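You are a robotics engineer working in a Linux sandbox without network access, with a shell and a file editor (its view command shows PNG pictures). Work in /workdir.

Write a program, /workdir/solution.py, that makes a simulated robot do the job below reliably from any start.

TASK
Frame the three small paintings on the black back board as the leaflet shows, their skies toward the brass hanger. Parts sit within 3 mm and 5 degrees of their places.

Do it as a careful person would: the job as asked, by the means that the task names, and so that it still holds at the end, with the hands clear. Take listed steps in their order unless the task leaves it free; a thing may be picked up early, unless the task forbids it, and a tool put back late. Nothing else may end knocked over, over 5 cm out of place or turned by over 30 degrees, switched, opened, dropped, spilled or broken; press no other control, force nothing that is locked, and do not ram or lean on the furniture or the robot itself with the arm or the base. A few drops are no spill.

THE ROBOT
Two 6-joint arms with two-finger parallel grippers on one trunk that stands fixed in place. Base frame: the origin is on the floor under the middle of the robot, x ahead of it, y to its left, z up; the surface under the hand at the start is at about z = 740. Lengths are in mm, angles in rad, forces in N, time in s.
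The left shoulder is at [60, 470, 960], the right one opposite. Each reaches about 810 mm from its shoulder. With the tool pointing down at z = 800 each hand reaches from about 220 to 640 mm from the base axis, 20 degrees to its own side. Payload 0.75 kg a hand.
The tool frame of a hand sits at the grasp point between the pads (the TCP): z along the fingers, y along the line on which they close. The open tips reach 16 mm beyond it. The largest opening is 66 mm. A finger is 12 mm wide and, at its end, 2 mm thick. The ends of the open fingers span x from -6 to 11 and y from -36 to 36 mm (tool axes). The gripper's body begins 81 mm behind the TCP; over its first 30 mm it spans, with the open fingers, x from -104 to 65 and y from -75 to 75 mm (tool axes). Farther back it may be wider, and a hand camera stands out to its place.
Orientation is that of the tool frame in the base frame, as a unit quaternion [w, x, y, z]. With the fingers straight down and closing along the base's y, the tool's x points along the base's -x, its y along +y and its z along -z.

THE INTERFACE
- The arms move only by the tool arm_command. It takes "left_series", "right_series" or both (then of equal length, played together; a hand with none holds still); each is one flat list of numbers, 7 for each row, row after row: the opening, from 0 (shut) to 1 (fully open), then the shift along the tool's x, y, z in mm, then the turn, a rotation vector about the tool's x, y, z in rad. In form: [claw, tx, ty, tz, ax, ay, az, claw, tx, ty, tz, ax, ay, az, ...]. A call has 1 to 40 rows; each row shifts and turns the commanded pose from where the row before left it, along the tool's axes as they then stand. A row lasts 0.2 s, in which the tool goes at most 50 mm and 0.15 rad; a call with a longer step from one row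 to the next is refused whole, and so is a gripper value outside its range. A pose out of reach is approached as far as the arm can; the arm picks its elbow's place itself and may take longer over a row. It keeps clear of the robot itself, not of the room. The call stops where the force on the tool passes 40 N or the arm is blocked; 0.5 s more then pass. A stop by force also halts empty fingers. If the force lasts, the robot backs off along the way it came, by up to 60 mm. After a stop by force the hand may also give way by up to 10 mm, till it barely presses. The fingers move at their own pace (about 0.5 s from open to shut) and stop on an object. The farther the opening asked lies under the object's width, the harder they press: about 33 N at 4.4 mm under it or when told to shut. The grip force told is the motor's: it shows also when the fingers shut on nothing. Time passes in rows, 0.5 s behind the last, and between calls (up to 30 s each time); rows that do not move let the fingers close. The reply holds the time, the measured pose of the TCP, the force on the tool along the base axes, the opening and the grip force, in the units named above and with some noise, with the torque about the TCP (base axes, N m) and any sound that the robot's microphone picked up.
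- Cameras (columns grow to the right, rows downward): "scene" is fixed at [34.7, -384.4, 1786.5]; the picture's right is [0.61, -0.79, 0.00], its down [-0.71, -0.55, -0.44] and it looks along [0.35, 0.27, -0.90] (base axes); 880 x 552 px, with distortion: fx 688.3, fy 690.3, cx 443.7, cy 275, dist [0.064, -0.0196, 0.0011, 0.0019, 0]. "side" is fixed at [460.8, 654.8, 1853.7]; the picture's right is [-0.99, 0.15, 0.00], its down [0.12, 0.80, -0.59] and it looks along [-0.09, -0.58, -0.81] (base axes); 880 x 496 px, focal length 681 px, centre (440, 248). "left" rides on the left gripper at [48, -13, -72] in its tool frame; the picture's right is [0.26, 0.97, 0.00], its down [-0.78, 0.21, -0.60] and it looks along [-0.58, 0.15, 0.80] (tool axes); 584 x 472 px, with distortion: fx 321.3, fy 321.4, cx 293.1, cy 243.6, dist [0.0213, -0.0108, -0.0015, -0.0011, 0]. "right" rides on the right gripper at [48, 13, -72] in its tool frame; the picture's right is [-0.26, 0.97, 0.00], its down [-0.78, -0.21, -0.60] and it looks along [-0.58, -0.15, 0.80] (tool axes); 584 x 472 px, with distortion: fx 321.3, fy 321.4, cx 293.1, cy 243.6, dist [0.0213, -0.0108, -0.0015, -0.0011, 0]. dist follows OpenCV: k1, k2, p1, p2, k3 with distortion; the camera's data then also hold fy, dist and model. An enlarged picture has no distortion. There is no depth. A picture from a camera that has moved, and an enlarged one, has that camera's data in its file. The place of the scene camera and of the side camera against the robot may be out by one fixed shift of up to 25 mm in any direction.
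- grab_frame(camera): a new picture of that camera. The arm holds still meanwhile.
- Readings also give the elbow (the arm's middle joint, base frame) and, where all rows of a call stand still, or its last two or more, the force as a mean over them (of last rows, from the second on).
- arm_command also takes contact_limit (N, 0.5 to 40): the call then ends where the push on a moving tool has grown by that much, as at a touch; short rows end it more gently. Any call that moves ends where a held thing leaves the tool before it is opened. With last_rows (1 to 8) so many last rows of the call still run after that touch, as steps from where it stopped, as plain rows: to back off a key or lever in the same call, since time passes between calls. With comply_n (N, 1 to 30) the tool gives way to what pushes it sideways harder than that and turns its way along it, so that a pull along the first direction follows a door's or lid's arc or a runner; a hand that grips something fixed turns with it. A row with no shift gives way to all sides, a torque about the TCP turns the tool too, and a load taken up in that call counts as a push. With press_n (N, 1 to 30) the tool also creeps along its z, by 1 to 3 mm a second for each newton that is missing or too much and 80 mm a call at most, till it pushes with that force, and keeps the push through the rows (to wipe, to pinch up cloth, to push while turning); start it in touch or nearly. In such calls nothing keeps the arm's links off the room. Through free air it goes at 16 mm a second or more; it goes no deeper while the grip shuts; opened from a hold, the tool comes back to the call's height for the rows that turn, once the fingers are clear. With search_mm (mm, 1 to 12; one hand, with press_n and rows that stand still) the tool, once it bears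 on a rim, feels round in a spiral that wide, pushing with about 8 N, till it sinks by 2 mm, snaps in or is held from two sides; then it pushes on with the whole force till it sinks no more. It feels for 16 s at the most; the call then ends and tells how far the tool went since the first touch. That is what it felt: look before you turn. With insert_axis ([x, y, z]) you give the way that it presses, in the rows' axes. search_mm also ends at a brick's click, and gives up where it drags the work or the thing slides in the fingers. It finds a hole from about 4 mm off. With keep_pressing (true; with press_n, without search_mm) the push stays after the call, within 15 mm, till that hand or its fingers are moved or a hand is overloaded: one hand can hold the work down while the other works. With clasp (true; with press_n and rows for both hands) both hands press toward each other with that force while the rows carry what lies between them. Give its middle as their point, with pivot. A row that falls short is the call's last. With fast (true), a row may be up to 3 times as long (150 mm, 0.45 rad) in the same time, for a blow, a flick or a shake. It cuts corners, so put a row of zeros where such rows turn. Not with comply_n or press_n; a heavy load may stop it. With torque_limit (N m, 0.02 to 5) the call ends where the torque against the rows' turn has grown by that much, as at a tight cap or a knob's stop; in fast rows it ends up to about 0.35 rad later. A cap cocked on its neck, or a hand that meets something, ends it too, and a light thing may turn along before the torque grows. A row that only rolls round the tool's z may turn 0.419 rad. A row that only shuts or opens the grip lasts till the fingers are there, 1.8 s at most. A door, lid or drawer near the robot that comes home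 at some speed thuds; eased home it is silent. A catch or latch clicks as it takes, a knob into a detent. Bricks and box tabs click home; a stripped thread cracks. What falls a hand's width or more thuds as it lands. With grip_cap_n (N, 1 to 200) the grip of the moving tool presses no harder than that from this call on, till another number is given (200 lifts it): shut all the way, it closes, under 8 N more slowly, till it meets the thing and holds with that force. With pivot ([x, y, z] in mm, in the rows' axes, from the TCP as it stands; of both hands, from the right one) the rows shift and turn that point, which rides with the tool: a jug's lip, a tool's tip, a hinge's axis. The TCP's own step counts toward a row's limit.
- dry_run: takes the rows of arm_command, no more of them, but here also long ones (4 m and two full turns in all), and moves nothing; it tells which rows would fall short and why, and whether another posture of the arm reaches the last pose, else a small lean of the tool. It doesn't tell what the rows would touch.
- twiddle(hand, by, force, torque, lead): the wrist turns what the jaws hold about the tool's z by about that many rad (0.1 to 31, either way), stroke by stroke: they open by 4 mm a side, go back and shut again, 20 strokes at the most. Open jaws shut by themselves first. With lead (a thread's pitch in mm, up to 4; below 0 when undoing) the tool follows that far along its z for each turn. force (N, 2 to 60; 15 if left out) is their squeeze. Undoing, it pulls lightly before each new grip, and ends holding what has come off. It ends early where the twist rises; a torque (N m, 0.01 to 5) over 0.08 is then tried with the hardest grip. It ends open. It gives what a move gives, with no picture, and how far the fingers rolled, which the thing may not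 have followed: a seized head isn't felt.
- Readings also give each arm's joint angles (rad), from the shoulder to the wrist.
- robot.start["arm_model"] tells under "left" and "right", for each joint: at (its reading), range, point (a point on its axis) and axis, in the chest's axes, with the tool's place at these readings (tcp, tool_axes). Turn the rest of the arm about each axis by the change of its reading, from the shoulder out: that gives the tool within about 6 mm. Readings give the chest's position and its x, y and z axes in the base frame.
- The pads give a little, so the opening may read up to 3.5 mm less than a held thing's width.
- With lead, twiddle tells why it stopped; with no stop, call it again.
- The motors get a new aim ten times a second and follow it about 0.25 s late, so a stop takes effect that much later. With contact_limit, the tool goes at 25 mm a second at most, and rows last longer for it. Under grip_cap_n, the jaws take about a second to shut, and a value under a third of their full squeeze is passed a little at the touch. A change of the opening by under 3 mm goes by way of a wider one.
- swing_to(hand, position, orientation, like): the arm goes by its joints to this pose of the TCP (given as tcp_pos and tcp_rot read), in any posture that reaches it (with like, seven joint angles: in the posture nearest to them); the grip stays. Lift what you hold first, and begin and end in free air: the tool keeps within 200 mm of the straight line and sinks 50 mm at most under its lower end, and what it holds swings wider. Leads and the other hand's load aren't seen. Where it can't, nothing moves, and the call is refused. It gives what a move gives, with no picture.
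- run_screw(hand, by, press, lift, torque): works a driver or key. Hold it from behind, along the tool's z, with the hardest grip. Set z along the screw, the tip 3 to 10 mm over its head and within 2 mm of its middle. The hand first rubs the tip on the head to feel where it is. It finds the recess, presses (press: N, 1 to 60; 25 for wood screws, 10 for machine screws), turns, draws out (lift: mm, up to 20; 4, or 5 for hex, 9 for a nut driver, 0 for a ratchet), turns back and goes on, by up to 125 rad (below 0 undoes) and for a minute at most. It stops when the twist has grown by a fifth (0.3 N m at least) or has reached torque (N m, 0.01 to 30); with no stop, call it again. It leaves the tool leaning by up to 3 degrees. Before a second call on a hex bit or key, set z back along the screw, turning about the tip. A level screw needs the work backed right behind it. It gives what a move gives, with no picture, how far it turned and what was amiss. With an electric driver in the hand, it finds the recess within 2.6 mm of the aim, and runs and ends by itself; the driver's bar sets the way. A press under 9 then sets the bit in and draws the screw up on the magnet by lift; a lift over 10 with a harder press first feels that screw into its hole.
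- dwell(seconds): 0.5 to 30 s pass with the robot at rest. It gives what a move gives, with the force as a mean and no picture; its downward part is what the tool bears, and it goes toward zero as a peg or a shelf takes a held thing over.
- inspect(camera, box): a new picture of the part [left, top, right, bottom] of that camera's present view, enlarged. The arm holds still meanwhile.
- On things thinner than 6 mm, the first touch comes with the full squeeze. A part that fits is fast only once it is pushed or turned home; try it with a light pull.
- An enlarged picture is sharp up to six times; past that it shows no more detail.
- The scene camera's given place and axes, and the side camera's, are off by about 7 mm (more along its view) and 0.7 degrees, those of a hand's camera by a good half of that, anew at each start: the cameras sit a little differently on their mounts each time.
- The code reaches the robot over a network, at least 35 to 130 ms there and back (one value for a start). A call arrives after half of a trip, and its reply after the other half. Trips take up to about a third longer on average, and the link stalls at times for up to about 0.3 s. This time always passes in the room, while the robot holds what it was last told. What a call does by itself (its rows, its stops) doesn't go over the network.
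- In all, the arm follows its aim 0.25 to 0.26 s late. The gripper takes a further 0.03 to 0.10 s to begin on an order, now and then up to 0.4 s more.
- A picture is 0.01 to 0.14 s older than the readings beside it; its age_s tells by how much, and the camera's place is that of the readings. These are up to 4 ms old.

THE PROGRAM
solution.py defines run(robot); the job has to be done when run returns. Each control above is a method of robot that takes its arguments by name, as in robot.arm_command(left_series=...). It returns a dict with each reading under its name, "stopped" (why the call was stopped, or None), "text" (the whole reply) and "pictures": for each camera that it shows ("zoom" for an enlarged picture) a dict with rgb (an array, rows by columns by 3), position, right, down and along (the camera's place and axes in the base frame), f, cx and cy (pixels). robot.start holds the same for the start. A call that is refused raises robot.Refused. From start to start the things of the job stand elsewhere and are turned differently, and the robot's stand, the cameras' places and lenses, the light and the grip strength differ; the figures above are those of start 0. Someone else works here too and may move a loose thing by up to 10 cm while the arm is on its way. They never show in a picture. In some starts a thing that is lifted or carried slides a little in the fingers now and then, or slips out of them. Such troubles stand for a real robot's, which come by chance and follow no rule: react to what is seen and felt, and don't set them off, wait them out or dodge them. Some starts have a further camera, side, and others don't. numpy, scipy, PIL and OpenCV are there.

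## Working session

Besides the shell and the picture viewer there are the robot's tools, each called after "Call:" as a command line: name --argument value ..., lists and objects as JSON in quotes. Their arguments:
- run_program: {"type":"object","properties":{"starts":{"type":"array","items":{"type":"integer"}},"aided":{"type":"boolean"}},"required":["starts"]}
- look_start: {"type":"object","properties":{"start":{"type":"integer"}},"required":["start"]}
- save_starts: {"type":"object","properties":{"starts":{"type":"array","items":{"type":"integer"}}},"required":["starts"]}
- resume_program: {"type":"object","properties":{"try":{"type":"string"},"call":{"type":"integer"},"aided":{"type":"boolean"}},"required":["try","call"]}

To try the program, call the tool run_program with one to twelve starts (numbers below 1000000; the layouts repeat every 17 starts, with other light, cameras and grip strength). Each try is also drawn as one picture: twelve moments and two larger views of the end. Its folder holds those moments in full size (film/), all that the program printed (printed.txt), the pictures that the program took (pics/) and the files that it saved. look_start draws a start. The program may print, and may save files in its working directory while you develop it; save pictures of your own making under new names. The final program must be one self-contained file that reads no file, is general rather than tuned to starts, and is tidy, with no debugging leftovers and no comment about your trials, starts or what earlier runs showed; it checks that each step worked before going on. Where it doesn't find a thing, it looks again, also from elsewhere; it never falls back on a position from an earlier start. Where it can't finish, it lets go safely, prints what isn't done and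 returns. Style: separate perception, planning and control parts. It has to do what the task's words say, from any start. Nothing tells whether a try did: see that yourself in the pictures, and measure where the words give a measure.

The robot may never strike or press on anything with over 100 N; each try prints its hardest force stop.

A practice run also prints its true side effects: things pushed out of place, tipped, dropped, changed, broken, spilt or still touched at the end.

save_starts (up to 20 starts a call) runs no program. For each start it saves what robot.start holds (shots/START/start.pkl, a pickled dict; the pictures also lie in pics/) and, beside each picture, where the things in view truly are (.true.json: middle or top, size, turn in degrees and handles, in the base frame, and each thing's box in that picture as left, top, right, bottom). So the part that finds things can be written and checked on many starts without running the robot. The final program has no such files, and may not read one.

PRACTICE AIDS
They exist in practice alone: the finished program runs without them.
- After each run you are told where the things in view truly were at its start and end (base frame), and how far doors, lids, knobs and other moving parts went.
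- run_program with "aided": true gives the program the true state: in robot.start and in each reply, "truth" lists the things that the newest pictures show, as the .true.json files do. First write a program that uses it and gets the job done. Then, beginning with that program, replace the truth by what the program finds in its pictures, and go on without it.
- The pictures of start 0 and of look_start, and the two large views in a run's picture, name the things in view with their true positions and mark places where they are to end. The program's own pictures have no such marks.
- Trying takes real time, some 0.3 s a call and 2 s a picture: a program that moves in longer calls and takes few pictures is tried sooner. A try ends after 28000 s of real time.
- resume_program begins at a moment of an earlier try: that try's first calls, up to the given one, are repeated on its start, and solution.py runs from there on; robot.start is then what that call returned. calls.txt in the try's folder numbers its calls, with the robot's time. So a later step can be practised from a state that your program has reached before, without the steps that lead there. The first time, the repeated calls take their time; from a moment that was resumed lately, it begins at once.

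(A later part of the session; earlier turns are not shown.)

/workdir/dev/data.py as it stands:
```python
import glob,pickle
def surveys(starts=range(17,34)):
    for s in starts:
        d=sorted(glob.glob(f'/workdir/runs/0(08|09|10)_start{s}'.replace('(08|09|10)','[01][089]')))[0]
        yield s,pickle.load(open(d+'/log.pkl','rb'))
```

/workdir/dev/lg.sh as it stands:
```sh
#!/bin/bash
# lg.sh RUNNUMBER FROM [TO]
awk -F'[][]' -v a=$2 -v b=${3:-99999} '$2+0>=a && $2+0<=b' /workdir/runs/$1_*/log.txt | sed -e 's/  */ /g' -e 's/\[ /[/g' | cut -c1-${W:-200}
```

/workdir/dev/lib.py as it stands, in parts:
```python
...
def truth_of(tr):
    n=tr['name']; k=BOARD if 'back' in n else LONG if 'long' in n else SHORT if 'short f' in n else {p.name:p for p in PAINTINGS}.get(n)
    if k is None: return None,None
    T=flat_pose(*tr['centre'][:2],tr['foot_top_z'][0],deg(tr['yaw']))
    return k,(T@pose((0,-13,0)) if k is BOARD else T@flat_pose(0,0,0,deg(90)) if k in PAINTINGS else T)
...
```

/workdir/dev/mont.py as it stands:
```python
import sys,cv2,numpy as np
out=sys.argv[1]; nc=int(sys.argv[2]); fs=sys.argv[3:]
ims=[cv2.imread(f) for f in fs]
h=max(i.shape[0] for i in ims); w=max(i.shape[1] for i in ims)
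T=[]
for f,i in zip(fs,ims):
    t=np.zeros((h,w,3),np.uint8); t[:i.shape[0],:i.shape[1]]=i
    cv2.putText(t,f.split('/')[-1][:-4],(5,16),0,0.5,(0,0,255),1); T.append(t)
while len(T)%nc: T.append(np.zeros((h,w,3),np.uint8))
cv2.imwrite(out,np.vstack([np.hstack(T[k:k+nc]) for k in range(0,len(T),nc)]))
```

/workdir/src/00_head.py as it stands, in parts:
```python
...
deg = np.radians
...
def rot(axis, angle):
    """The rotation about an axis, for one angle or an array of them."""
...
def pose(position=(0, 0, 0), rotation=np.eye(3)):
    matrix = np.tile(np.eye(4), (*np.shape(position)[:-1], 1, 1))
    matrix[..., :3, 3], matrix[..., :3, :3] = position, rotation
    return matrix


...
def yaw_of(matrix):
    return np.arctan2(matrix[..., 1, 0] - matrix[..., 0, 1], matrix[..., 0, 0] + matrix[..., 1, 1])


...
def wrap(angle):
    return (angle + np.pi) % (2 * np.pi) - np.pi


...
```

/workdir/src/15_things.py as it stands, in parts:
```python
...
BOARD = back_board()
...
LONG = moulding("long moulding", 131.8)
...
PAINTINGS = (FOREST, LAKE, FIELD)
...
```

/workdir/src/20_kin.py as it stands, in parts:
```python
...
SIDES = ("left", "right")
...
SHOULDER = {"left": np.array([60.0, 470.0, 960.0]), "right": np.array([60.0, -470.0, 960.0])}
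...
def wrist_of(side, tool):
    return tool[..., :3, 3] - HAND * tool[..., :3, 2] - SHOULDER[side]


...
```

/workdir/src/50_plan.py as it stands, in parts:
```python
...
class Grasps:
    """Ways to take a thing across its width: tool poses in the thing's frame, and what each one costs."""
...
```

Call:
run_program --starts '[17]' --aided true

```text
start 17: the program ran to its end; ended at 646 s after 432 calls; force stops 0; side effects: tri right is still touched; picture: runs/020_start17/film.png
truly, at the start (base frame, mm): back board middle [433.0, -134.0, 750.0], turned -70.0 degrees; forest painting middle [433.0, 148.0, 749.0], turned -90.0 degrees; lake painting middle [300.0, 201.0, 749.0], turned 118.0 degrees; field painting middle [579.0, 125.0, 749.0], turned -167.0 degrees; long frame moulding middle [258.0, -86.0, 751.0], turned -94.0 degrees; long frame moulding middle [384.0, -575.0, 751.0], turned 48.0 degrees; short frame moulding middle [495.0, -343.0, 751.0], turned 3.0 degrees; short frame moulding middle [459.0, -397.0, 751.0], turned 4.0 degrees
truly, at the end (base frame, mm): back board middle [408.0, -71.0, 750.0], turned -90.0 degrees; forest painting middle [396.0, -1.0, 760.0], turned -90.0 degrees; lake painting middle [395.0, -70.0, 760.0], turned -90.0 degrees; field painting middle [395.0, -140.0, 760.0], turned -90.0 degrees; long frame moulding middle [468.0, -71.0, 762.0], turned 90.0 degrees; long frame moulding middle [322.0, -70.0, 762.0], turned -90.0 degrees; short frame moulding middle [395.0, -192.0, 762.0], turned 0.0 degrees; short frame moulding middle [393.0, 48.0, 794.0], turned 180.0 degrees; leaflet middle [769.0, -97.0, 873.0], turned -88.0 degrees
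 Trouble(f"the {thing.kind.name} is not where it was seen")
<run_path>.Trouble: the back board is not where it was seen
```

```bash
cd /workdir && W=230 dev/lg.sh 020 58 | grep -v " mv " | grep -E "MOVE|down|push|creep False|\*|back|TEXT|STOP|real" | awk '/MOVE/||/down/||/push/||/False/||/real/||/TEXT/||/STOP/{print;next} {split($0,a," "); if (a[6]<0.85||a[8]<0.75) print}' | head -90; dev/lg.sh 020 395 | grep -v " mv " | tail -22; python3 dev/mont.py v/a.png 3 $(ls runs/020_start17/fit_*.jpg | tail -9)
```

```text
[77] fit left fores* sup 0.77 wk 0.65 n 104 lk 0.62 v 0.91 d [-0.7 -0.05 -0.38 -0.23 0.04 -0.37]
[83] fit left fores* sup 0.84 wk 0.80 n 113 lk 0.70 v 0.91 d [-0.08 -0.08 -0.07 -0.05 0.11 0.02]
[85] fit left fores* sup 0.78 wk 0.78 n 107 lk 0.66 v 0.91 d [-0.06 -0.08 -0.12 -0.01 0.02 0.05]
[93] fit left fores* sup 0.73 wk 0.65 n 91 lk 0.65 v 0.91 d [-0.06 -0.03 -0.13 0.08 0.03 0.03]
[106] creep False 11 z 761.0 1.0,-0.7,0.9/-3 -0.7,0.6,-2.4/-2 -0.7,0.7,-2.5/-2 -0.7,0.7,-2.5/-2 0.7,-0.4,-0.0/-3 0.8,-0.5,-0.0/-3 0.9,-0.8,-0.2/-3 0.9,-0.6,-0.4/-3 -0.5,1.7,-3.9/-2 2.7,-1.2,3.3/6 2.0,-3.3,3.1/6 0.7,-1.8,-0.8/6
[106] down 0 [0.71 -1.77 9.49 -0.69 -0.75 0.37]
[110] down 1 [-1.09 0.01 -0.07 -0.26 -0.54 0.27]
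[111] push 0 [-0.97 -0.04 -0.87 -0.34 -0.52 0.26]
[112] fit left fores* sup 0.74 wk 0.67 n 100 lk 0.66 v 0.91 d [-0.15 -0.03 0.03 0.06 0.66 0.03]
[112] push 1 [-0.25 -0.25 -0.24 -0.43 -0.46 0.19]
[115] MOVE lake painting left lean 25 off -6 cost 5.2 place
[151] down 0 [-0.39 0.19 7.6 -0.16 -0.04 0.19]
[156] creep False 5 z 751.0 -0.4,0.2,7.6/3 -0.0,-0.6,5.8/1 0.8,-1.6,5.8/-1 0.3,-1.4,4.8/-1 0.9,-1.2,3.9/3 0.9,-0.9,3.5/4
[156] down 1 [0.87 -0.9 3.52 -0.7 -0.78 0.23]
[157] push 0 [-0.83 0.33 -0.08 -0.52 -0.32 0.05]
[158] push 1 [0.07 -0.01 0.38 -0.63 -0.21 0.01]
[161] MOVE field painting left lean 10 off -4 cost 8.9 (array([265., 140.]), np.float64(-90.0))
[188] fit left field* sup 0.72 wk 0.45 n 84 lk 0.70 v 0.90 d [0.07 -0.08 -0.26 -0.07 0.02 0. ]
[196] MOVE field painting right lean 18 off 5 cost 4.3 place
[219] fit right field* sup 0.84 wk 0.48 n 97 lk 0.69 v 0.81 d [-3.23 -0.15 0.64 -0.15 0.6 -0.19]
[223] fit right field* sup 0.83 wk 0.60 n 95 lk 0.76 v 0.81 d [-0.45 0.12 0.19 0.48 0.17 -0.06]
[225] fit right back sup 0.79 wk 0.77 n 68 lk 0.81 v 0.15 d [-0.07 -0.37 -0.04 -0.13 0.02 -0.27]
[225] fit right field* sup 0.87 wk 0.60 n 100 lk 0.75 v 0.81 d [-0.46 0.08 0.26 0.19 -0.09 0.03]
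[227] fit right field* sup 0.80 wk 0.16 n 92 lk 0.75 v 0.81 d [-0.49 0.04 0.2 0.11 -0.13 0.07]
[227] fit right field* sup 0.89 wk 0.57 n 106 lk 0.75 v 0.83 d [2.13 0.05 0.26 0.07 -0.28 0.09]
[234] down 0 [-0.44 0.12 10.54 -0.38 0.32 0.44]
[239] down 1 [0.06 -0.19 0.62 -0.34 0.41 0.29]
[240] push 0 [0.33 0.13 -0.08 -0.23 0.39 0.28]
[241] push 1 [0.33 -0.17 -0.13 -0.26 0.31 0.28]
[244] MOVE long moulding right lean 0 off 3 cost 3.0 place
[295] down 0 [-1.04 -0.61 10.04 0.67 0.24 -0.07]
[303] creep False 8 z 751.0 -1.0,-0.6,10.0/-1 -1.1,-0.5,10.0/-1 0.2,-0.2,8.4/6 0.1,-0.1,7.8/6 0.3,0.0,6.1/6 0.5,-0.4,3.2/7 0.6,-0.1,1.3/7 0.5,-0.2,1.3/7 0.5,-0.1,1.2/7
[303] down 1 [0.47 -0.05 1.19 0.65 0.44 0.41]
[304] push 0 [0.36 0.18 0.91 0.86 0.67 0.43]
[305] push 1 [-0.08 0.37 0.75 0.77 0.37 0.23]
[308] MOVE long moulding right lean 0 off -25 cost 3.9 place
[348] fit right back sup 0.71 wk 0.69 n 122 lk 0.87 v 0.13 d [0.29 -0.14 -0.06 0.09 -0.05 0.01]
[348] down 0 [-0.41 0.11 12.93 -0.11 -0.2 0.44]
[353] creep False 5 z 751.0 -0.4,0.1,12.9/8 1.4,-0.4,13.0/8 0.9,-1.0,11.0/5 0.9,-1.0,10.2/4 1.0,-1.0,9.9/6 1.1,-1.0,9.9/6
[353] down 1 [1.06 -0.99 9.93 -0.93 -0.99 0.36]
[354] push 0 [1.59 -0.43 7.56 -0.87 -1.08 0.37]
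[355] fit right back sup 0.65 wk 0.64 n 108 lk 0.86 v 0.12 d [-0.1 0.06 -0.19 0.08 0.07 -0.04]
[355] push 1 [0.93 -0.28 6.22 0.01 3.18 0.8 ]
[358] MOVE short moulding right lean 0 off 3 cost 3.0 place
[375] fit right short* sup 0.66 wk 0.66 n 119 lk 0.76 v 0.64 d [0.59 0.62 0.7 1.37 0.54 0.22]
[379] fit right back sup 0.79 wk 0.72 n 109 lk 0.91 v 0.14 d [-0.8 0.58 0.75 0.13 0.72 0.29]
[394] down 0 [-0.37 -0.42 11.5 -0.21 0.33 0.06]
[403] creep False 9 z 751.0 -0.4,-0.4,11.5/1 -2.0,1.2,7.3/-3 -1.7,1.0,5.1/-5 -1.6,1.1,3.2/-5 -1.7,1.2,2.0/-5 -1.6,1.2,1.6/-3 -1.1,1.6,1.5/-3 -1.0,1.5,1.2/-4 -0.9,1.6,1.0/-4 -0.8,1.6,1.0/-1
[403] down 1 [-0.78 1.64 1. -0.26 1.03 -0.05]
[404] push 0 [-0.99 1.45 0.99 -0.22 1.03 -0.03]
[405] push 1 [-1.1 0.59 0.84 -0.44 1. -0.13]
[408] MOVE short moulding right lean 10 off 19 cost 4.1 place
[425] fit right short* sup 0.84 wk 0.84 n 133 lk 0.67 v 0.57 d [0.64 0.09 0.1 -0.03 0.5 0.01]
[430] fit right back sup 0.76 wk 0.69 n 104 lk 0.86 v 0.15 d [-0.18 -1.57 -0.64 -0.3 0.02 -0.26]
[432] fit right back sup 0.47 wk 0.46 n 42 lk 0.63 v 0.07 d [0.44 -0.48 -0.92 -0.09 0.03 -0.05]
[432] fit right back sup 0.47 wk 0.46 n 41 lk 0.62 v 0.07 d [0.49 -0.73 -0.95 -0.3 -0.03 -0.14]
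[432] Traceback (most recent call last):
[432] real time 693.3491175174713 cpu 29.523055944
[405] fit right back sup 0.97 wk 0.95 n 66 lk 0.95 v 0.07 d [-0.1 -0.24 0.5 0.41 0.22 0.05]
[405] surprise 2 sd [0.62 0.73 0.28 0.09 0.09 0.15] err [-0.6 -3.2 -0.1 -0.1 0.1 0.4]
[405] fit right short* sup 0.89 wk 0.89 n 152 lk 0.78 v 0.64 d [0.61 -0.36 -0.03 -0.24 -0.64 -0.32]
[405] surprise 31 sd [0.34 0.09 0.14 0.19 0.13 0.05] err [-3.4 0.1 0.5 -0.3 1.1 0.3]
[405] push 1 [-1.1 0.59 0.84 -0.44 1. -0.13]
[408] MOVE short moulding right lean 10 off 19 cost 4.1 place
[411] fit right short sup 0.81 wk 0.73 n 59 lk 0.62 v 0.79 d [0.1 -0.21 1.3 -0.18 0.03 0.09]
[411] surprise 1 sd [0.67 0.44 0.14 0.05 0.05 0.11] err [-1.5 0.9 0. -0. 0. 0.2]
[413] fit right short sup 0.90 wk 0.90 n 97 lk 0.67 v 0.69 d [-0.64 -0.05 1.05 -0.07 0.26 -0.04]
[413] surprise 2 sd [0.64 0.43 0.14 0.05 0.05 0.1 ] err [-1.6 0.9 0. -0. 0. 0.2]
[417] creep True 3 z 776.0 -0.5,0.2,7.6/-0 -0.6,0.4,6.0/2 -0.4,0.6,2.6/2 -0.6,0.2,0.0/3
[423] creep True 6 z 760.0 -0.6,0.2,16.0/3 -1.4,0.3,12.6/3 -1.5,0.1,10.5/3 -2.8,-0.3,6.7/5 -1.3,-0.9,4.6/5 -0.1,-0.9,1.7/5 -0.1,-0.7,-0.1/5
[425] fit right short* sup 0.84 wk 0.84 n 133 lk 0.67 v 0.57 d [0.64 0.09 0.1 -0.03 0.5 0.01]
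[425] surprise 1 sd [0.42 0.27 0.33 0.7 0.27 0.11] err [-1.3 1.4 -0.1 0.4 0.2 0.8]
[430] fit right back sup 0.76 wk 0.69 n 104 lk 0.86 v 0.15 d [-0.18 -1.57 -0.64 -0.3 0.02 -0.26]
[430] surprise 2 sd [0.74 0.79 0.31 0.1 0.1 0.22] err [-0.8 -4.3 -0.2 -0.1 0.1 0.2]
[430] fit right short* sup 0.85 wk 0.85 n 137 lk 0.67 v 0.57 d [0.26 -0.19 -0.21 -0.5 -0.08 0.06]
[430] surprise 0 sd [0.36 0.24 0.28 0.62 0.23 0.08] err [4.4 -0.4 1.3 0.1 0.1 0.8]
[432] fit right back sup 0.47 wk 0.46 n 42 lk 0.63 v 0.07 d [0.44 -0.48 -0.92 -0.09 0.03 -0.05]
[432] fit right back sup 0.47 wk 0.46 n 41 lk 0.62 v 0.07 d [0.49 -0.73 -0.95 -0.3 -0.03 -0.14]
[432] Traceback (most recent call last):
[432] real time 693.3491175174713 cpu 29.523055944
```

View /workdir/v/a.png

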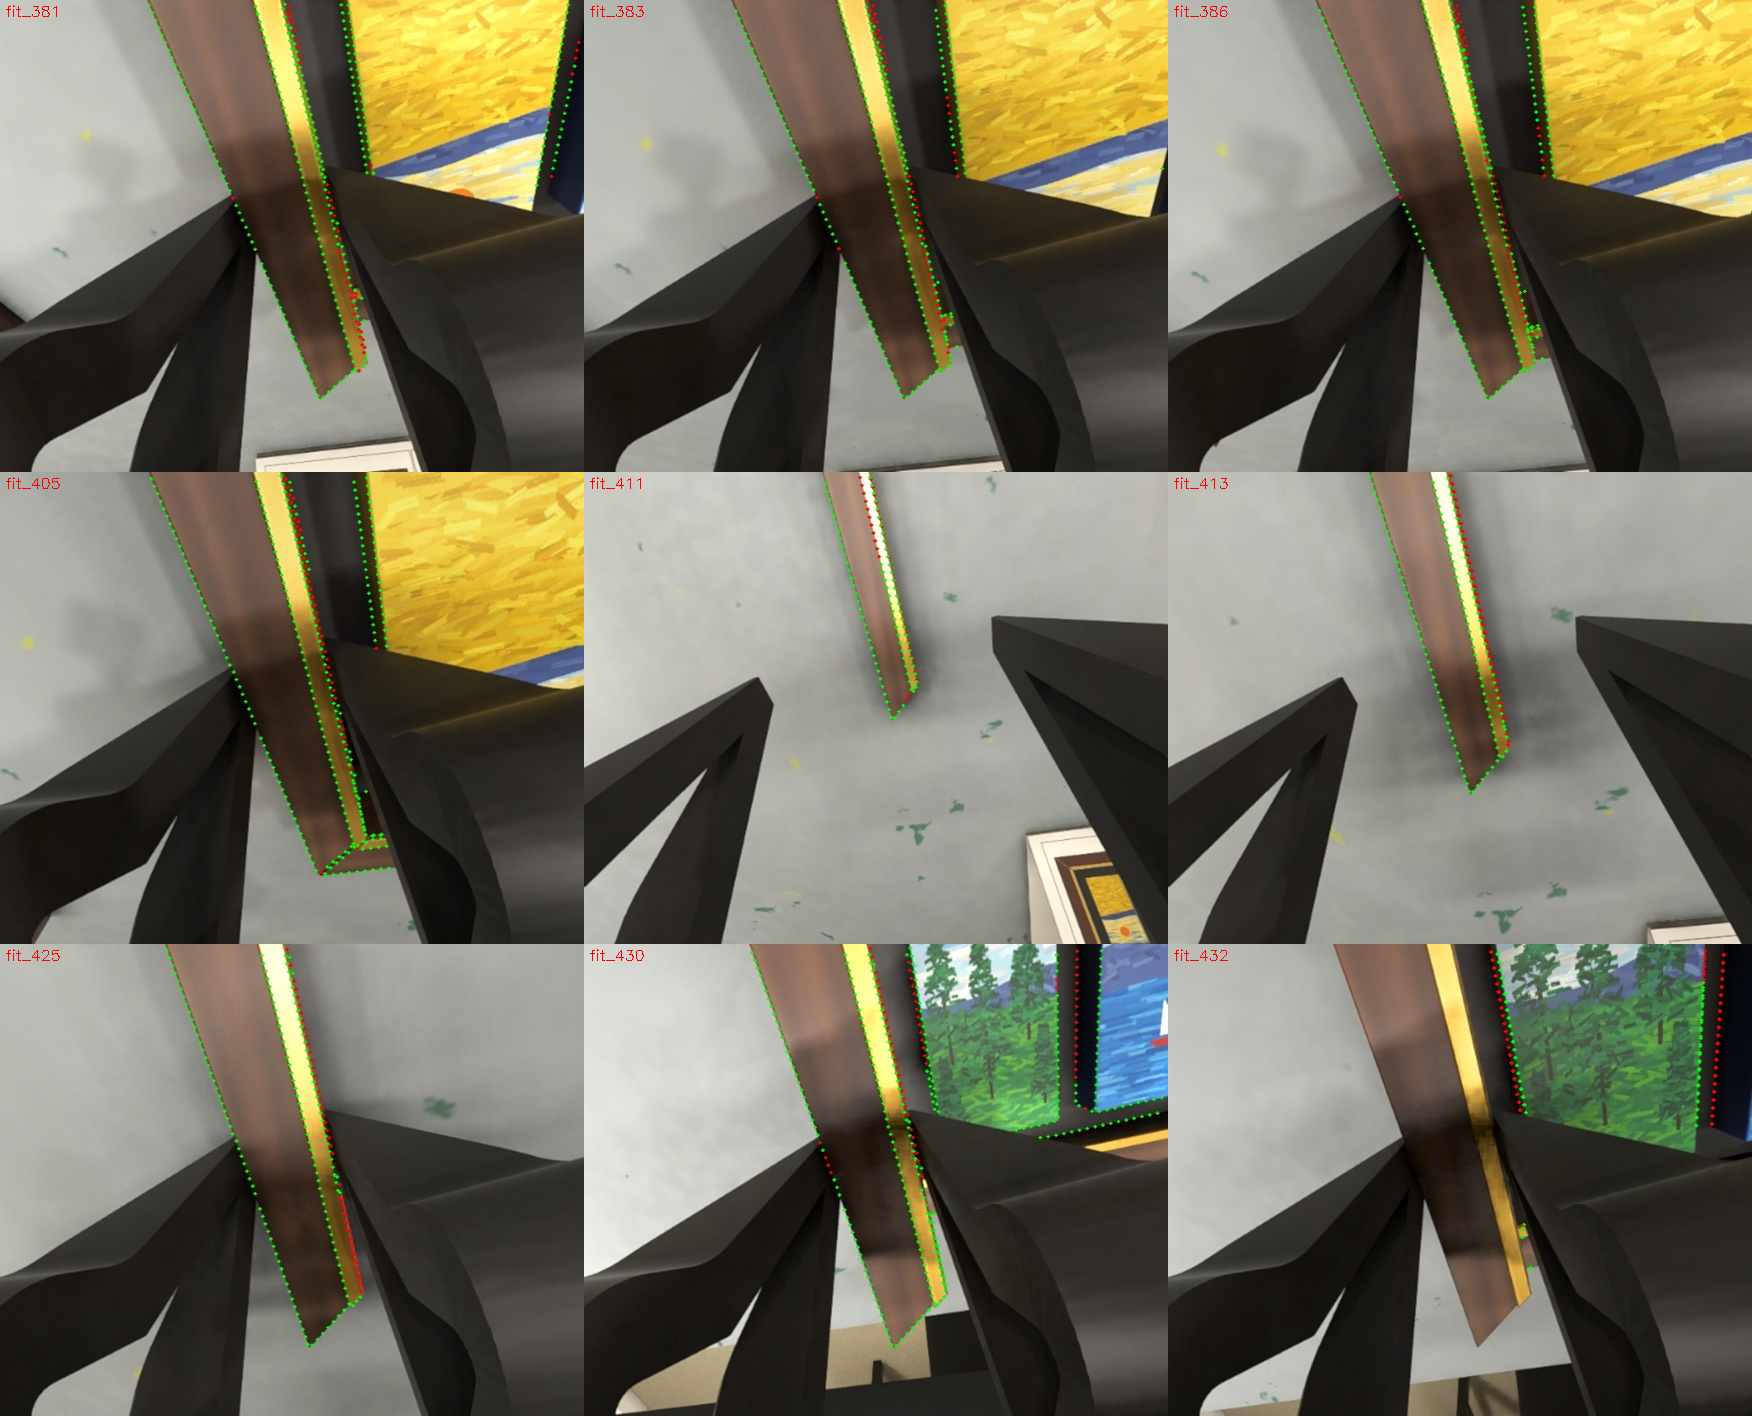

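```bash
cd /workdir && cat dev/p7.py && cat > dev/r1.py <<'E'
from lib import *
for s in range(17):
    d=json.load(open(f'shots/{s}/pics/000_scene.true.json'))['things']; st=pickle.load(open(f'shots/{s}/start.pkl','rb'))
    seen=set()
    for f in glob.glob(f'shots/{s}/pics/*.true.json'):
      for tr in json.load(open(f))['things']:
        k,T=truth_of(tr)
        if k is None or k is BOARD or tuple(tr['centre']) in seen: continue
        seen.add(tuple(tr['centre']))
        G=Grasps(1,[np.eye(4)],np.linspace(-1,1,5)*(22 if k in PAINTINGS else 44 if k is LONG else 30),4.5)
        def best(turns,G=G): return min(np.linalg.norm(wrist_of(side,T@pose(t[:3,3])@pose(rotation=rot('z',deg(a))@t[:3,:3]))) for side in SIDES for t in G.tools for a in turns)
        b=best([0])
        if b>580:
            side=min(SIDES,key=lambda sd:np.linalg.norm(T[:2,3]-SHOULDER[sd][:2])); v=T[:2,3]-SHOULDER[side][:2]
            print(s,k.name,T[:2,3],'dist',np.hypot(*v).round(),'axis vs radial',np.degrees(wrap(2*(yaw_of(T)-np.arctan2(v[1],v[0])))/2).round(),'best',b.round(),'turn15',best([-15,15]).round(),'turn35',best([-35,35]).round())
E
python3 dev/r1.py
```

```text
from lib import *
LAY=pickle.load(open('lay.pkl','rb'))
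def setup(s):
    room,depth,TR=LAY[s]; m=TableMap.__new__(TableMap); m._room,m._depth=room,depth
    w=World()
    for n,T in TR: w.lay([t for t in w.things if t.kind.name==n and not t.known][0],T,LIES_FLAT)
    return w,Planner(w,m)
def desc(mv):
    g=mv.grasp; lean=np.degrees(np.arcsin(g[2,0]))
    return '%s%s%+.0f'%(mv.thing.kind.name[:2],mv.side[0].upper(),lean)+('' if mv.spot is None else '->(%.0f,%.0f,%.0f)'%(*mv.spot[:2,3],np.degrees(yaw_of(mv.spot))))
if __name__=='__main__':
  for s in map(int,sys.argv[1:]):
    w,p=setup(s); t0=time.time(); b=w.pose_of(w.board); line='%d (%.0f,%.0f,%.0f): '%(s,*b[:2,3],np.degrees(yaw_of(b)))
    for i in range(20):
        if not p.open_places(): break
        mv=p.next_move()
        if mv is None:
            far=[t for t in w.parts if t.loose and np.isinf(p.pick_costs(t).min())]
            if not far: line+=' STUCK'; break
            t=far[0]; T=w.pose_of(t); d=T[:2,3]-SHOULDER['left'][:2]; r=np.linalg.norm(d); w.lay(t,pose((*(d/r*(575-r)),0))@T,LIES_FLAT); line+=' PULL'+t.kind.name[:2]; continue
        line+=' '+desc(mv)
        if mv.place is not None: mv.thing.place=mv.place
        else: w.lay(mv.thing,mv.spot,LIES_FLAT)
    print(line,'%.0fs'%(time.time()-t0),flush=True)
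2 short moulding [ 589. -121.] dist 634.0 axis vs radial 68.0 best 595.0 turn15 570.0 turn35 541.0
3 forest painting [602. 234.] dist 591.0 axis vs radial -83.0 best 587.0 turn15 561.0 turn35 529.0
10 field painting [698. 190.] dist 697.0 axis vs radial 48.0 best 617.0 turn15 596.0 turn35 579.0
11 field painting [569.  91.] dist 635.0 axis vs radial 67.0 best 596.0 turn15 570.0 turn35 542.0
14 forest painting [676. 188.] dist 677.0 axis vs radial -89.0 best 677.0 turn15 655.0 turn35 622.0
14 field painting [716. 349.] dist 667.0 axis vs radial -58.0 best 607.0 turn15 584.0 turn35 561.0
```

```bash
cd /workdir && wc -l src/*.py dev/*.py && cat src/00_head.py src/10_shapes.py src/15_things.py
```

```text
    99 src/00_head.py
    50 src/10_shapes.py
    93 src/15_things.py
    66 src/20_kin.py
   245 src/30_edges.py
   105 src/35_search.py
    54 src/37_table.py
   128 src/40_world.py
   143 src/45_eyes.py
   236 src/50_plan.py
   140 src/60_control.py
   209 src/70_job.py
    84 dev/base0.py
     4 dev/build.py
     5 dev/data.py
    86 dev/debug.py
    18 dev/e1.py
     8 dev/e2.py
     7 dev/e3.py
    20 dev/e4.py
    18 dev/exp1.py
     8 dev/g0.py
    19 dev/g1.py
    37 dev/g10.py
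    16 dev/g2.py
    27 dev/g3.py
    42 dev/g4.py
    23 dev/g5.py
    12 dev/g6.py
     8 dev/g7.py
     8 dev/g8.py
    30 dev/g9.py
    89 dev/geo.py
    16 dev/k0.py
    14 dev/k1.py
    29 dev/lib.py
    10 dev/mont.py
    22 dev/p0.py
    12 dev/p1.py
    37 dev/p2.py
    22 dev/p3.py
    15 dev/p4.py
    16 dev/p5.py
    14 dev/p6.py
    24 dev/p7.py
    15 dev/r1.py
    23 dev/reach0.py
    20 dev/s1.py
    20 dev/util.py
  2446 total
"""Frame the triptych: three paintings onto the back board, then the long and the short mouldings.

Sections: geometry and shapes, kinematics, perception, planning, control, the job.
Lengths are in mm and angles in rad. Poses are 4 x 4 matrices in the base frame unless named otherwise.
"""
import itertools

import cv2
import numpy as np
from scipy.fft import irfft2, next_fast_len, rfft2
from scipy.ndimage import gaussian_filter1d, maximum_filter1d
from scipy.spatial.transform import Rotation

deg = np.radians


# ======================================================================================================
# Geometry
# ======================================================================================================

def rot(axis, angle):
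    """The rotation about an axis, for one angle or an array of them."""
    c, s = np.cos(angle), np.sin(angle)
    i, j = {"x": (1, 2), "y": (2, 0), "z": (0, 1)}[axis]
    matrix = np.tile(np.eye(3), (*np.shape(angle), 1, 1))
    matrix[..., i, i], matrix[..., i, j], matrix[..., j, i], matrix[..., j, j] = c, -s, s, c
    return matrix


def pose(position=(0, 0, 0), rotation=np.eye(3)):
    matrix = np.tile(np.eye(4), (*np.shape(position)[:-1], 1, 1))
    matrix[..., :3, 3], matrix[..., :3, :3] = position, rotation
    return matrix


def flat_pose(x, y, z, yaw):
    return pose(np.stack(np.broadcast_arrays(x, y, z), -1), rot("z", yaw))


def inverse(matrix):
    back = np.swapaxes(matrix[..., :3, :3], -1, -2)
    return pose(-(back @ matrix[..., :3, 3:])[..., 0], back)


def apply(matrix, points):
    """Points carried by a pose. With many poses, the points form a list and each pose carries all of them."""
    shift = matrix[:3, 3] if matrix.ndim == 2 else matrix[..., None, :3, 3]
    return np.asarray(points, float) @ np.swapaxes(matrix[..., :3, :3], -1, -2) + shift


def yaw_of(matrix):
    return np.arctan2(matrix[..., 1, 0] - matrix[..., 0, 1], matrix[..., 0, 0] + matrix[..., 1, 1])


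def tilt_of(matrix):
    return np.arccos(np.clip(matrix[2, 2], -1, 1))


def wrap(angle):
    return (angle + np.pi) % (2 * np.pi) - np.pi


def nudged(matrix, step):
    """The pose moved by step = (shift, rotation vector), both along its own axes."""
    return matrix @ pose(step[:3], Rotation.from_rotvec(step[3:]).as_matrix())


def difference(start, end):
    """The step that nudges start into end."""
    relative = inverse(start) @ end
    return np.r_[relative[:3, 3], Rotation.from_matrix(relative[:3, :3]).as_rotvec()]


def adjoint(matrix):
    """Turns a step along a pose's own axes into the same motion along the axes in which the pose is given."""
    turn = matrix[:3, :3]
    return np.block([[turn, np.cross(matrix[:3, 3], turn.T).T], [np.zeros((3, 3)), turn]])


def spread(shift, turn):
    """A covariance of steps from their standard deviations in mm and degrees."""
    return np.diag(np.r_[np.ones(3) * shift, deg(np.ones(3) * turn)] ** 2)


def flattened(matrix, z):
    return flat_pose(matrix[0, 3], matrix[1, 3], z, yaw_of(matrix))


def raised(matrix, height):
    return pose((0, 0, height)) @ matrix


def rectangle(x0, x1, y0, y1):
    return np.array([(x0, y0), (x1, y0), (x1, y1), (x0, y1)], float)


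def ring(outline, z):
    return np.c_[outline, np.full(len(outline), float(z))]


class Solid:
    """A convex solid through stacked rings of corners, with the colours that its faces roughly show.

    The rings listed as faint lie in shade or between like colours, so their edges are not looked for.
    """

    def __init__(self, rings, top, side=None, paint=None, faint=()):
        rings = np.array(rings, float)
        levels, count = rings.shape[:2]
        faces = [rings[0], rings[-1]]
        faces += [rings[[k, k, k + 1, k + 1], [i, (i + 1) % count, (i + 1) % count, i]]
                  for k in range(levels - 1) for i in range(count)]
        centres = np.array([face.mean(0) for face in faces])
        normals = np.array([np.cross(face, np.roll(face, -1, 0)).sum(0) for face in faces])
        normals /= np.linalg.norm(normals, axis=1, keepdims=True)
        self.corners = rings.reshape(-1, 3)
        normals *= np.sign(((centres - self.corners.mean(0)) * normals).sum(1))[:, None]
        self.normals, self.offsets = normals, (normals * centres).sum(1)
        lit = np.clip(normals[:, 2:], 0, 1)
        self.colours = lit * np.array(top) + (1 - lit) * np.array(0.5 * np.array(top) if side is None else side)
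        self.paint = paint
        edges, self.edge_faces = [], []
        for k, i in itertools.product(range(levels), range(count)):
            if k not in faint:
                edges.append(rings[k, [i, (i + 1) % count]])
                below, above = 2 + (k - 1) * count + i, 2 + k * count + i
                self.edge_faces.append((below if k else 0, above if k < levels - 1 else 1))
            if k < levels - 1:
                edges.append(rings[[k, k + 1], i])
                self.edge_faces.append((2 + k * count + (i - 1) % count, 2 + k * count + i))
        self.edges, self.edge_faces = np.array(edges), np.array(self.edge_faces)

    def cast(self, origin, rays):
        """Distance along each ray to the solid (inf for a miss) and the face that it enters."""
        slope = rays @ self.normals.T
        slope[np.abs(slope) < 1e-9] = 1e-9
        distance = (self.offsets - self.normals @ origin) / slope
        entering = np.where(slope < 0, distance, -np.inf)
        face = entering.argmax(1)
        near = entering[np.arange(len(rays)), face]
        hit = (near > 0) & (near < np.where(slope > 0, distance, np.inf).min(1))
        return np.where(hit, near, np.inf), face

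    def colour_at(self, faces, points):
        colours = self.colours[faces]
        if self.paint is not None:
            colours = np.where((faces == 1)[:, None], self.paint(points), colours)
        return colours


# ======================================================================================================
# Shapes of the things and of the fingers
# ======================================================================================================

TABLE = 740.0
TABLE_COLOUR = (150, 152, 152)
SLAB = 11.0
BLOCK_TOP = 18.3
PIN_TOP = 21.0
FINGER_TIP = 15.6


class Kind:
    """A kind of thing. Its frame sits under its middle, with x along its length."""

    def __init__(self, name, solids, half, height):
        self.name, self.solids, self.half, self.height = name, solids, np.array(half, float), height
        self.bounds = np.abs(np.concatenate([solid.corners for solid in solids])[:, :2]).max(0)


def painting(name, side, borders, colours):
    """A painting with its sky toward +x; the colours are those of its bands between the borders."""
    foot, canvas = rectangle(-48, 48, -27, 27), rectangle(-47.85, 47.85, -26.85, 26.85)

    def paint(points):
        return np.array(colours, float)[np.searchsorted(borders, points[:, 0])]

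    return Kind(name, [Solid([ring(foot, 0), ring(canvas, 18)], colours[0], side, paint)], (48, 27), 18.0)


def moulding(name, half):
    """A mitred moulding with its gold lip toward +y."""
    def mitred(y0, y1):
        return np.array([(y0 + 11 - half, y0), (half - 11 - y0, y0), (half - 11 - y1, y1), (y1 + 11 - half, y1)])

    body, lip = mitred(-10.96, 10.96), mitred(6.12, 10.38)
    return Kind(name, [Solid([ring(body, 0), ring(body, 19)], (115, 85, 75), (50, 35, 28)),
                       Solid([ring(lip, 19), ring(lip, 20.6)], (240, 205, 105), (150, 110, 35))], (half, 11), 20.6)


def back_board():
    """The board with its hanger toward +y, three blocks and eight pins."""
    slab, hanger = rectangle(-132.9, 132.9, -83.9, 83.9), rectangle(-14, 14, 83.9, 110)
    solids = [Solid([ring(slab, 1.5), ring(slab, SLAB)], (70, 68, 68), (30, 30, 30), faint=(0,)),
              Solid([ring(hanger, 2.8), ring(hanger, 5.9)], (190, 145, 50))]
    for x in (-70, 0, 70):
        foot, top = rectangle(x - 19.65, x + 19.65, -40.7, 40.7), rectangle(x - 17.85, x + 17.85, -38.9, 38.9)
        solids.append(Solid([ring(foot, SLAB), ring(foot, 15.6), ring(top, BLOCK_TOP)],
                            (235, 190, 135), (150, 110, 70), faint=(0,)))
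    angles = np.arange(10) * np.pi / 5
    circle = np.c_[np.cos(angles), np.sin(angles)]
    for place, signs in itertools.product(((85, 73), (122, 42)), itertools.product((-1, 1), repeat=2)):
        centre = np.multiply(place, signs)
        solids.append(Solid([ring(centre + radius * circle, z) for radius, z in ((3, SLAB), (3, 19), (2, PIN_TOP))],
                            (215, 170, 120), (190, 145, 100), faint=(0,)))
    return Kind("back board", solids, (133, 84), PIN_TOP)


def fingers(opening):
    """The two finger wedges in the tool's frame, then two rough solids for what the fingers' roots hide."""
    dark, solids = (35, 35, 33), []
    tip, root = rectangle(-2.35, 7.6, 0, 1.78), rectangle(-20.25, 17.78, 4.91, 24.03)
    for sign in (1, -1):
        solids.append(Solid([ring((outline + (0, opening / 2)) * (1, sign), z)
                             for outline, z in ((tip, FINGER_TIP), (root, -35))], dark, dark))
    x, z = np.array([(18, -33), (24.5, -38), (27.5, -46), (26, -55), (22, -75), (-26, -75), (-27, -50), (-19.5, -33)]).T
    for sign in (1, -1):
        solids.append(Solid([np.c_[x, np.full(len(x), sign * (opening / 2 + y)), z] for y in (5, 26)],
                            dark, dark, faint=(0, 1)))
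    return solids


BOARD = back_board()
FOREST = painting("forest painting", (27, 56, 32), (12, 18, 34),
                  ((80, 148, 88), (90, 120, 135), (170, 202, 205), (150, 195, 230)))
LAKE = painting("lake painting", (23, 43, 79), (1, 18), ((100, 158, 228), (115, 132, 195), (190, 220, 250)))
FIELD = painting("field painting", (106, 86, 23), (7, 14), ((250, 220, 73), (120, 130, 160), (243, 230, 180)))
LONG = moulding("long moulding", 131.8)
SHORT = moulding("short moulding", 82.9)
PAINTINGS = (FOREST, LAKE, FIELD)

# The leaflet's steps: each lists its parts with their places in the board's frame.
STEPS = (
    [(kind, flat_pose(x, 0, SLAB, deg(90))) for kind, x in zip(PAINTINGS, (-70, 0, 70))],
    [(LONG, flat_pose(0, -73, SLAB, 0)), (LONG, flat_pose(0, 73, SLAB, deg(180)))],
    [(SHORT, flat_pose(-122, 0, SLAB, deg(-90))), (SHORT, flat_pose(122, 0, SLAB, deg(90)))],
)

CAMERA_MOUNT = {
    "left": pose((48.2, -12.7, -73.2), Rotation.from_rotvec([-0.5441, -0.4186, 1.2652]).as_matrix()),
    "right": pose((48.4, 12.9, -72.9), Rotation.from_rotvec([-0.4477, -0.5830, 1.7601]).as_matrix()),
}
```

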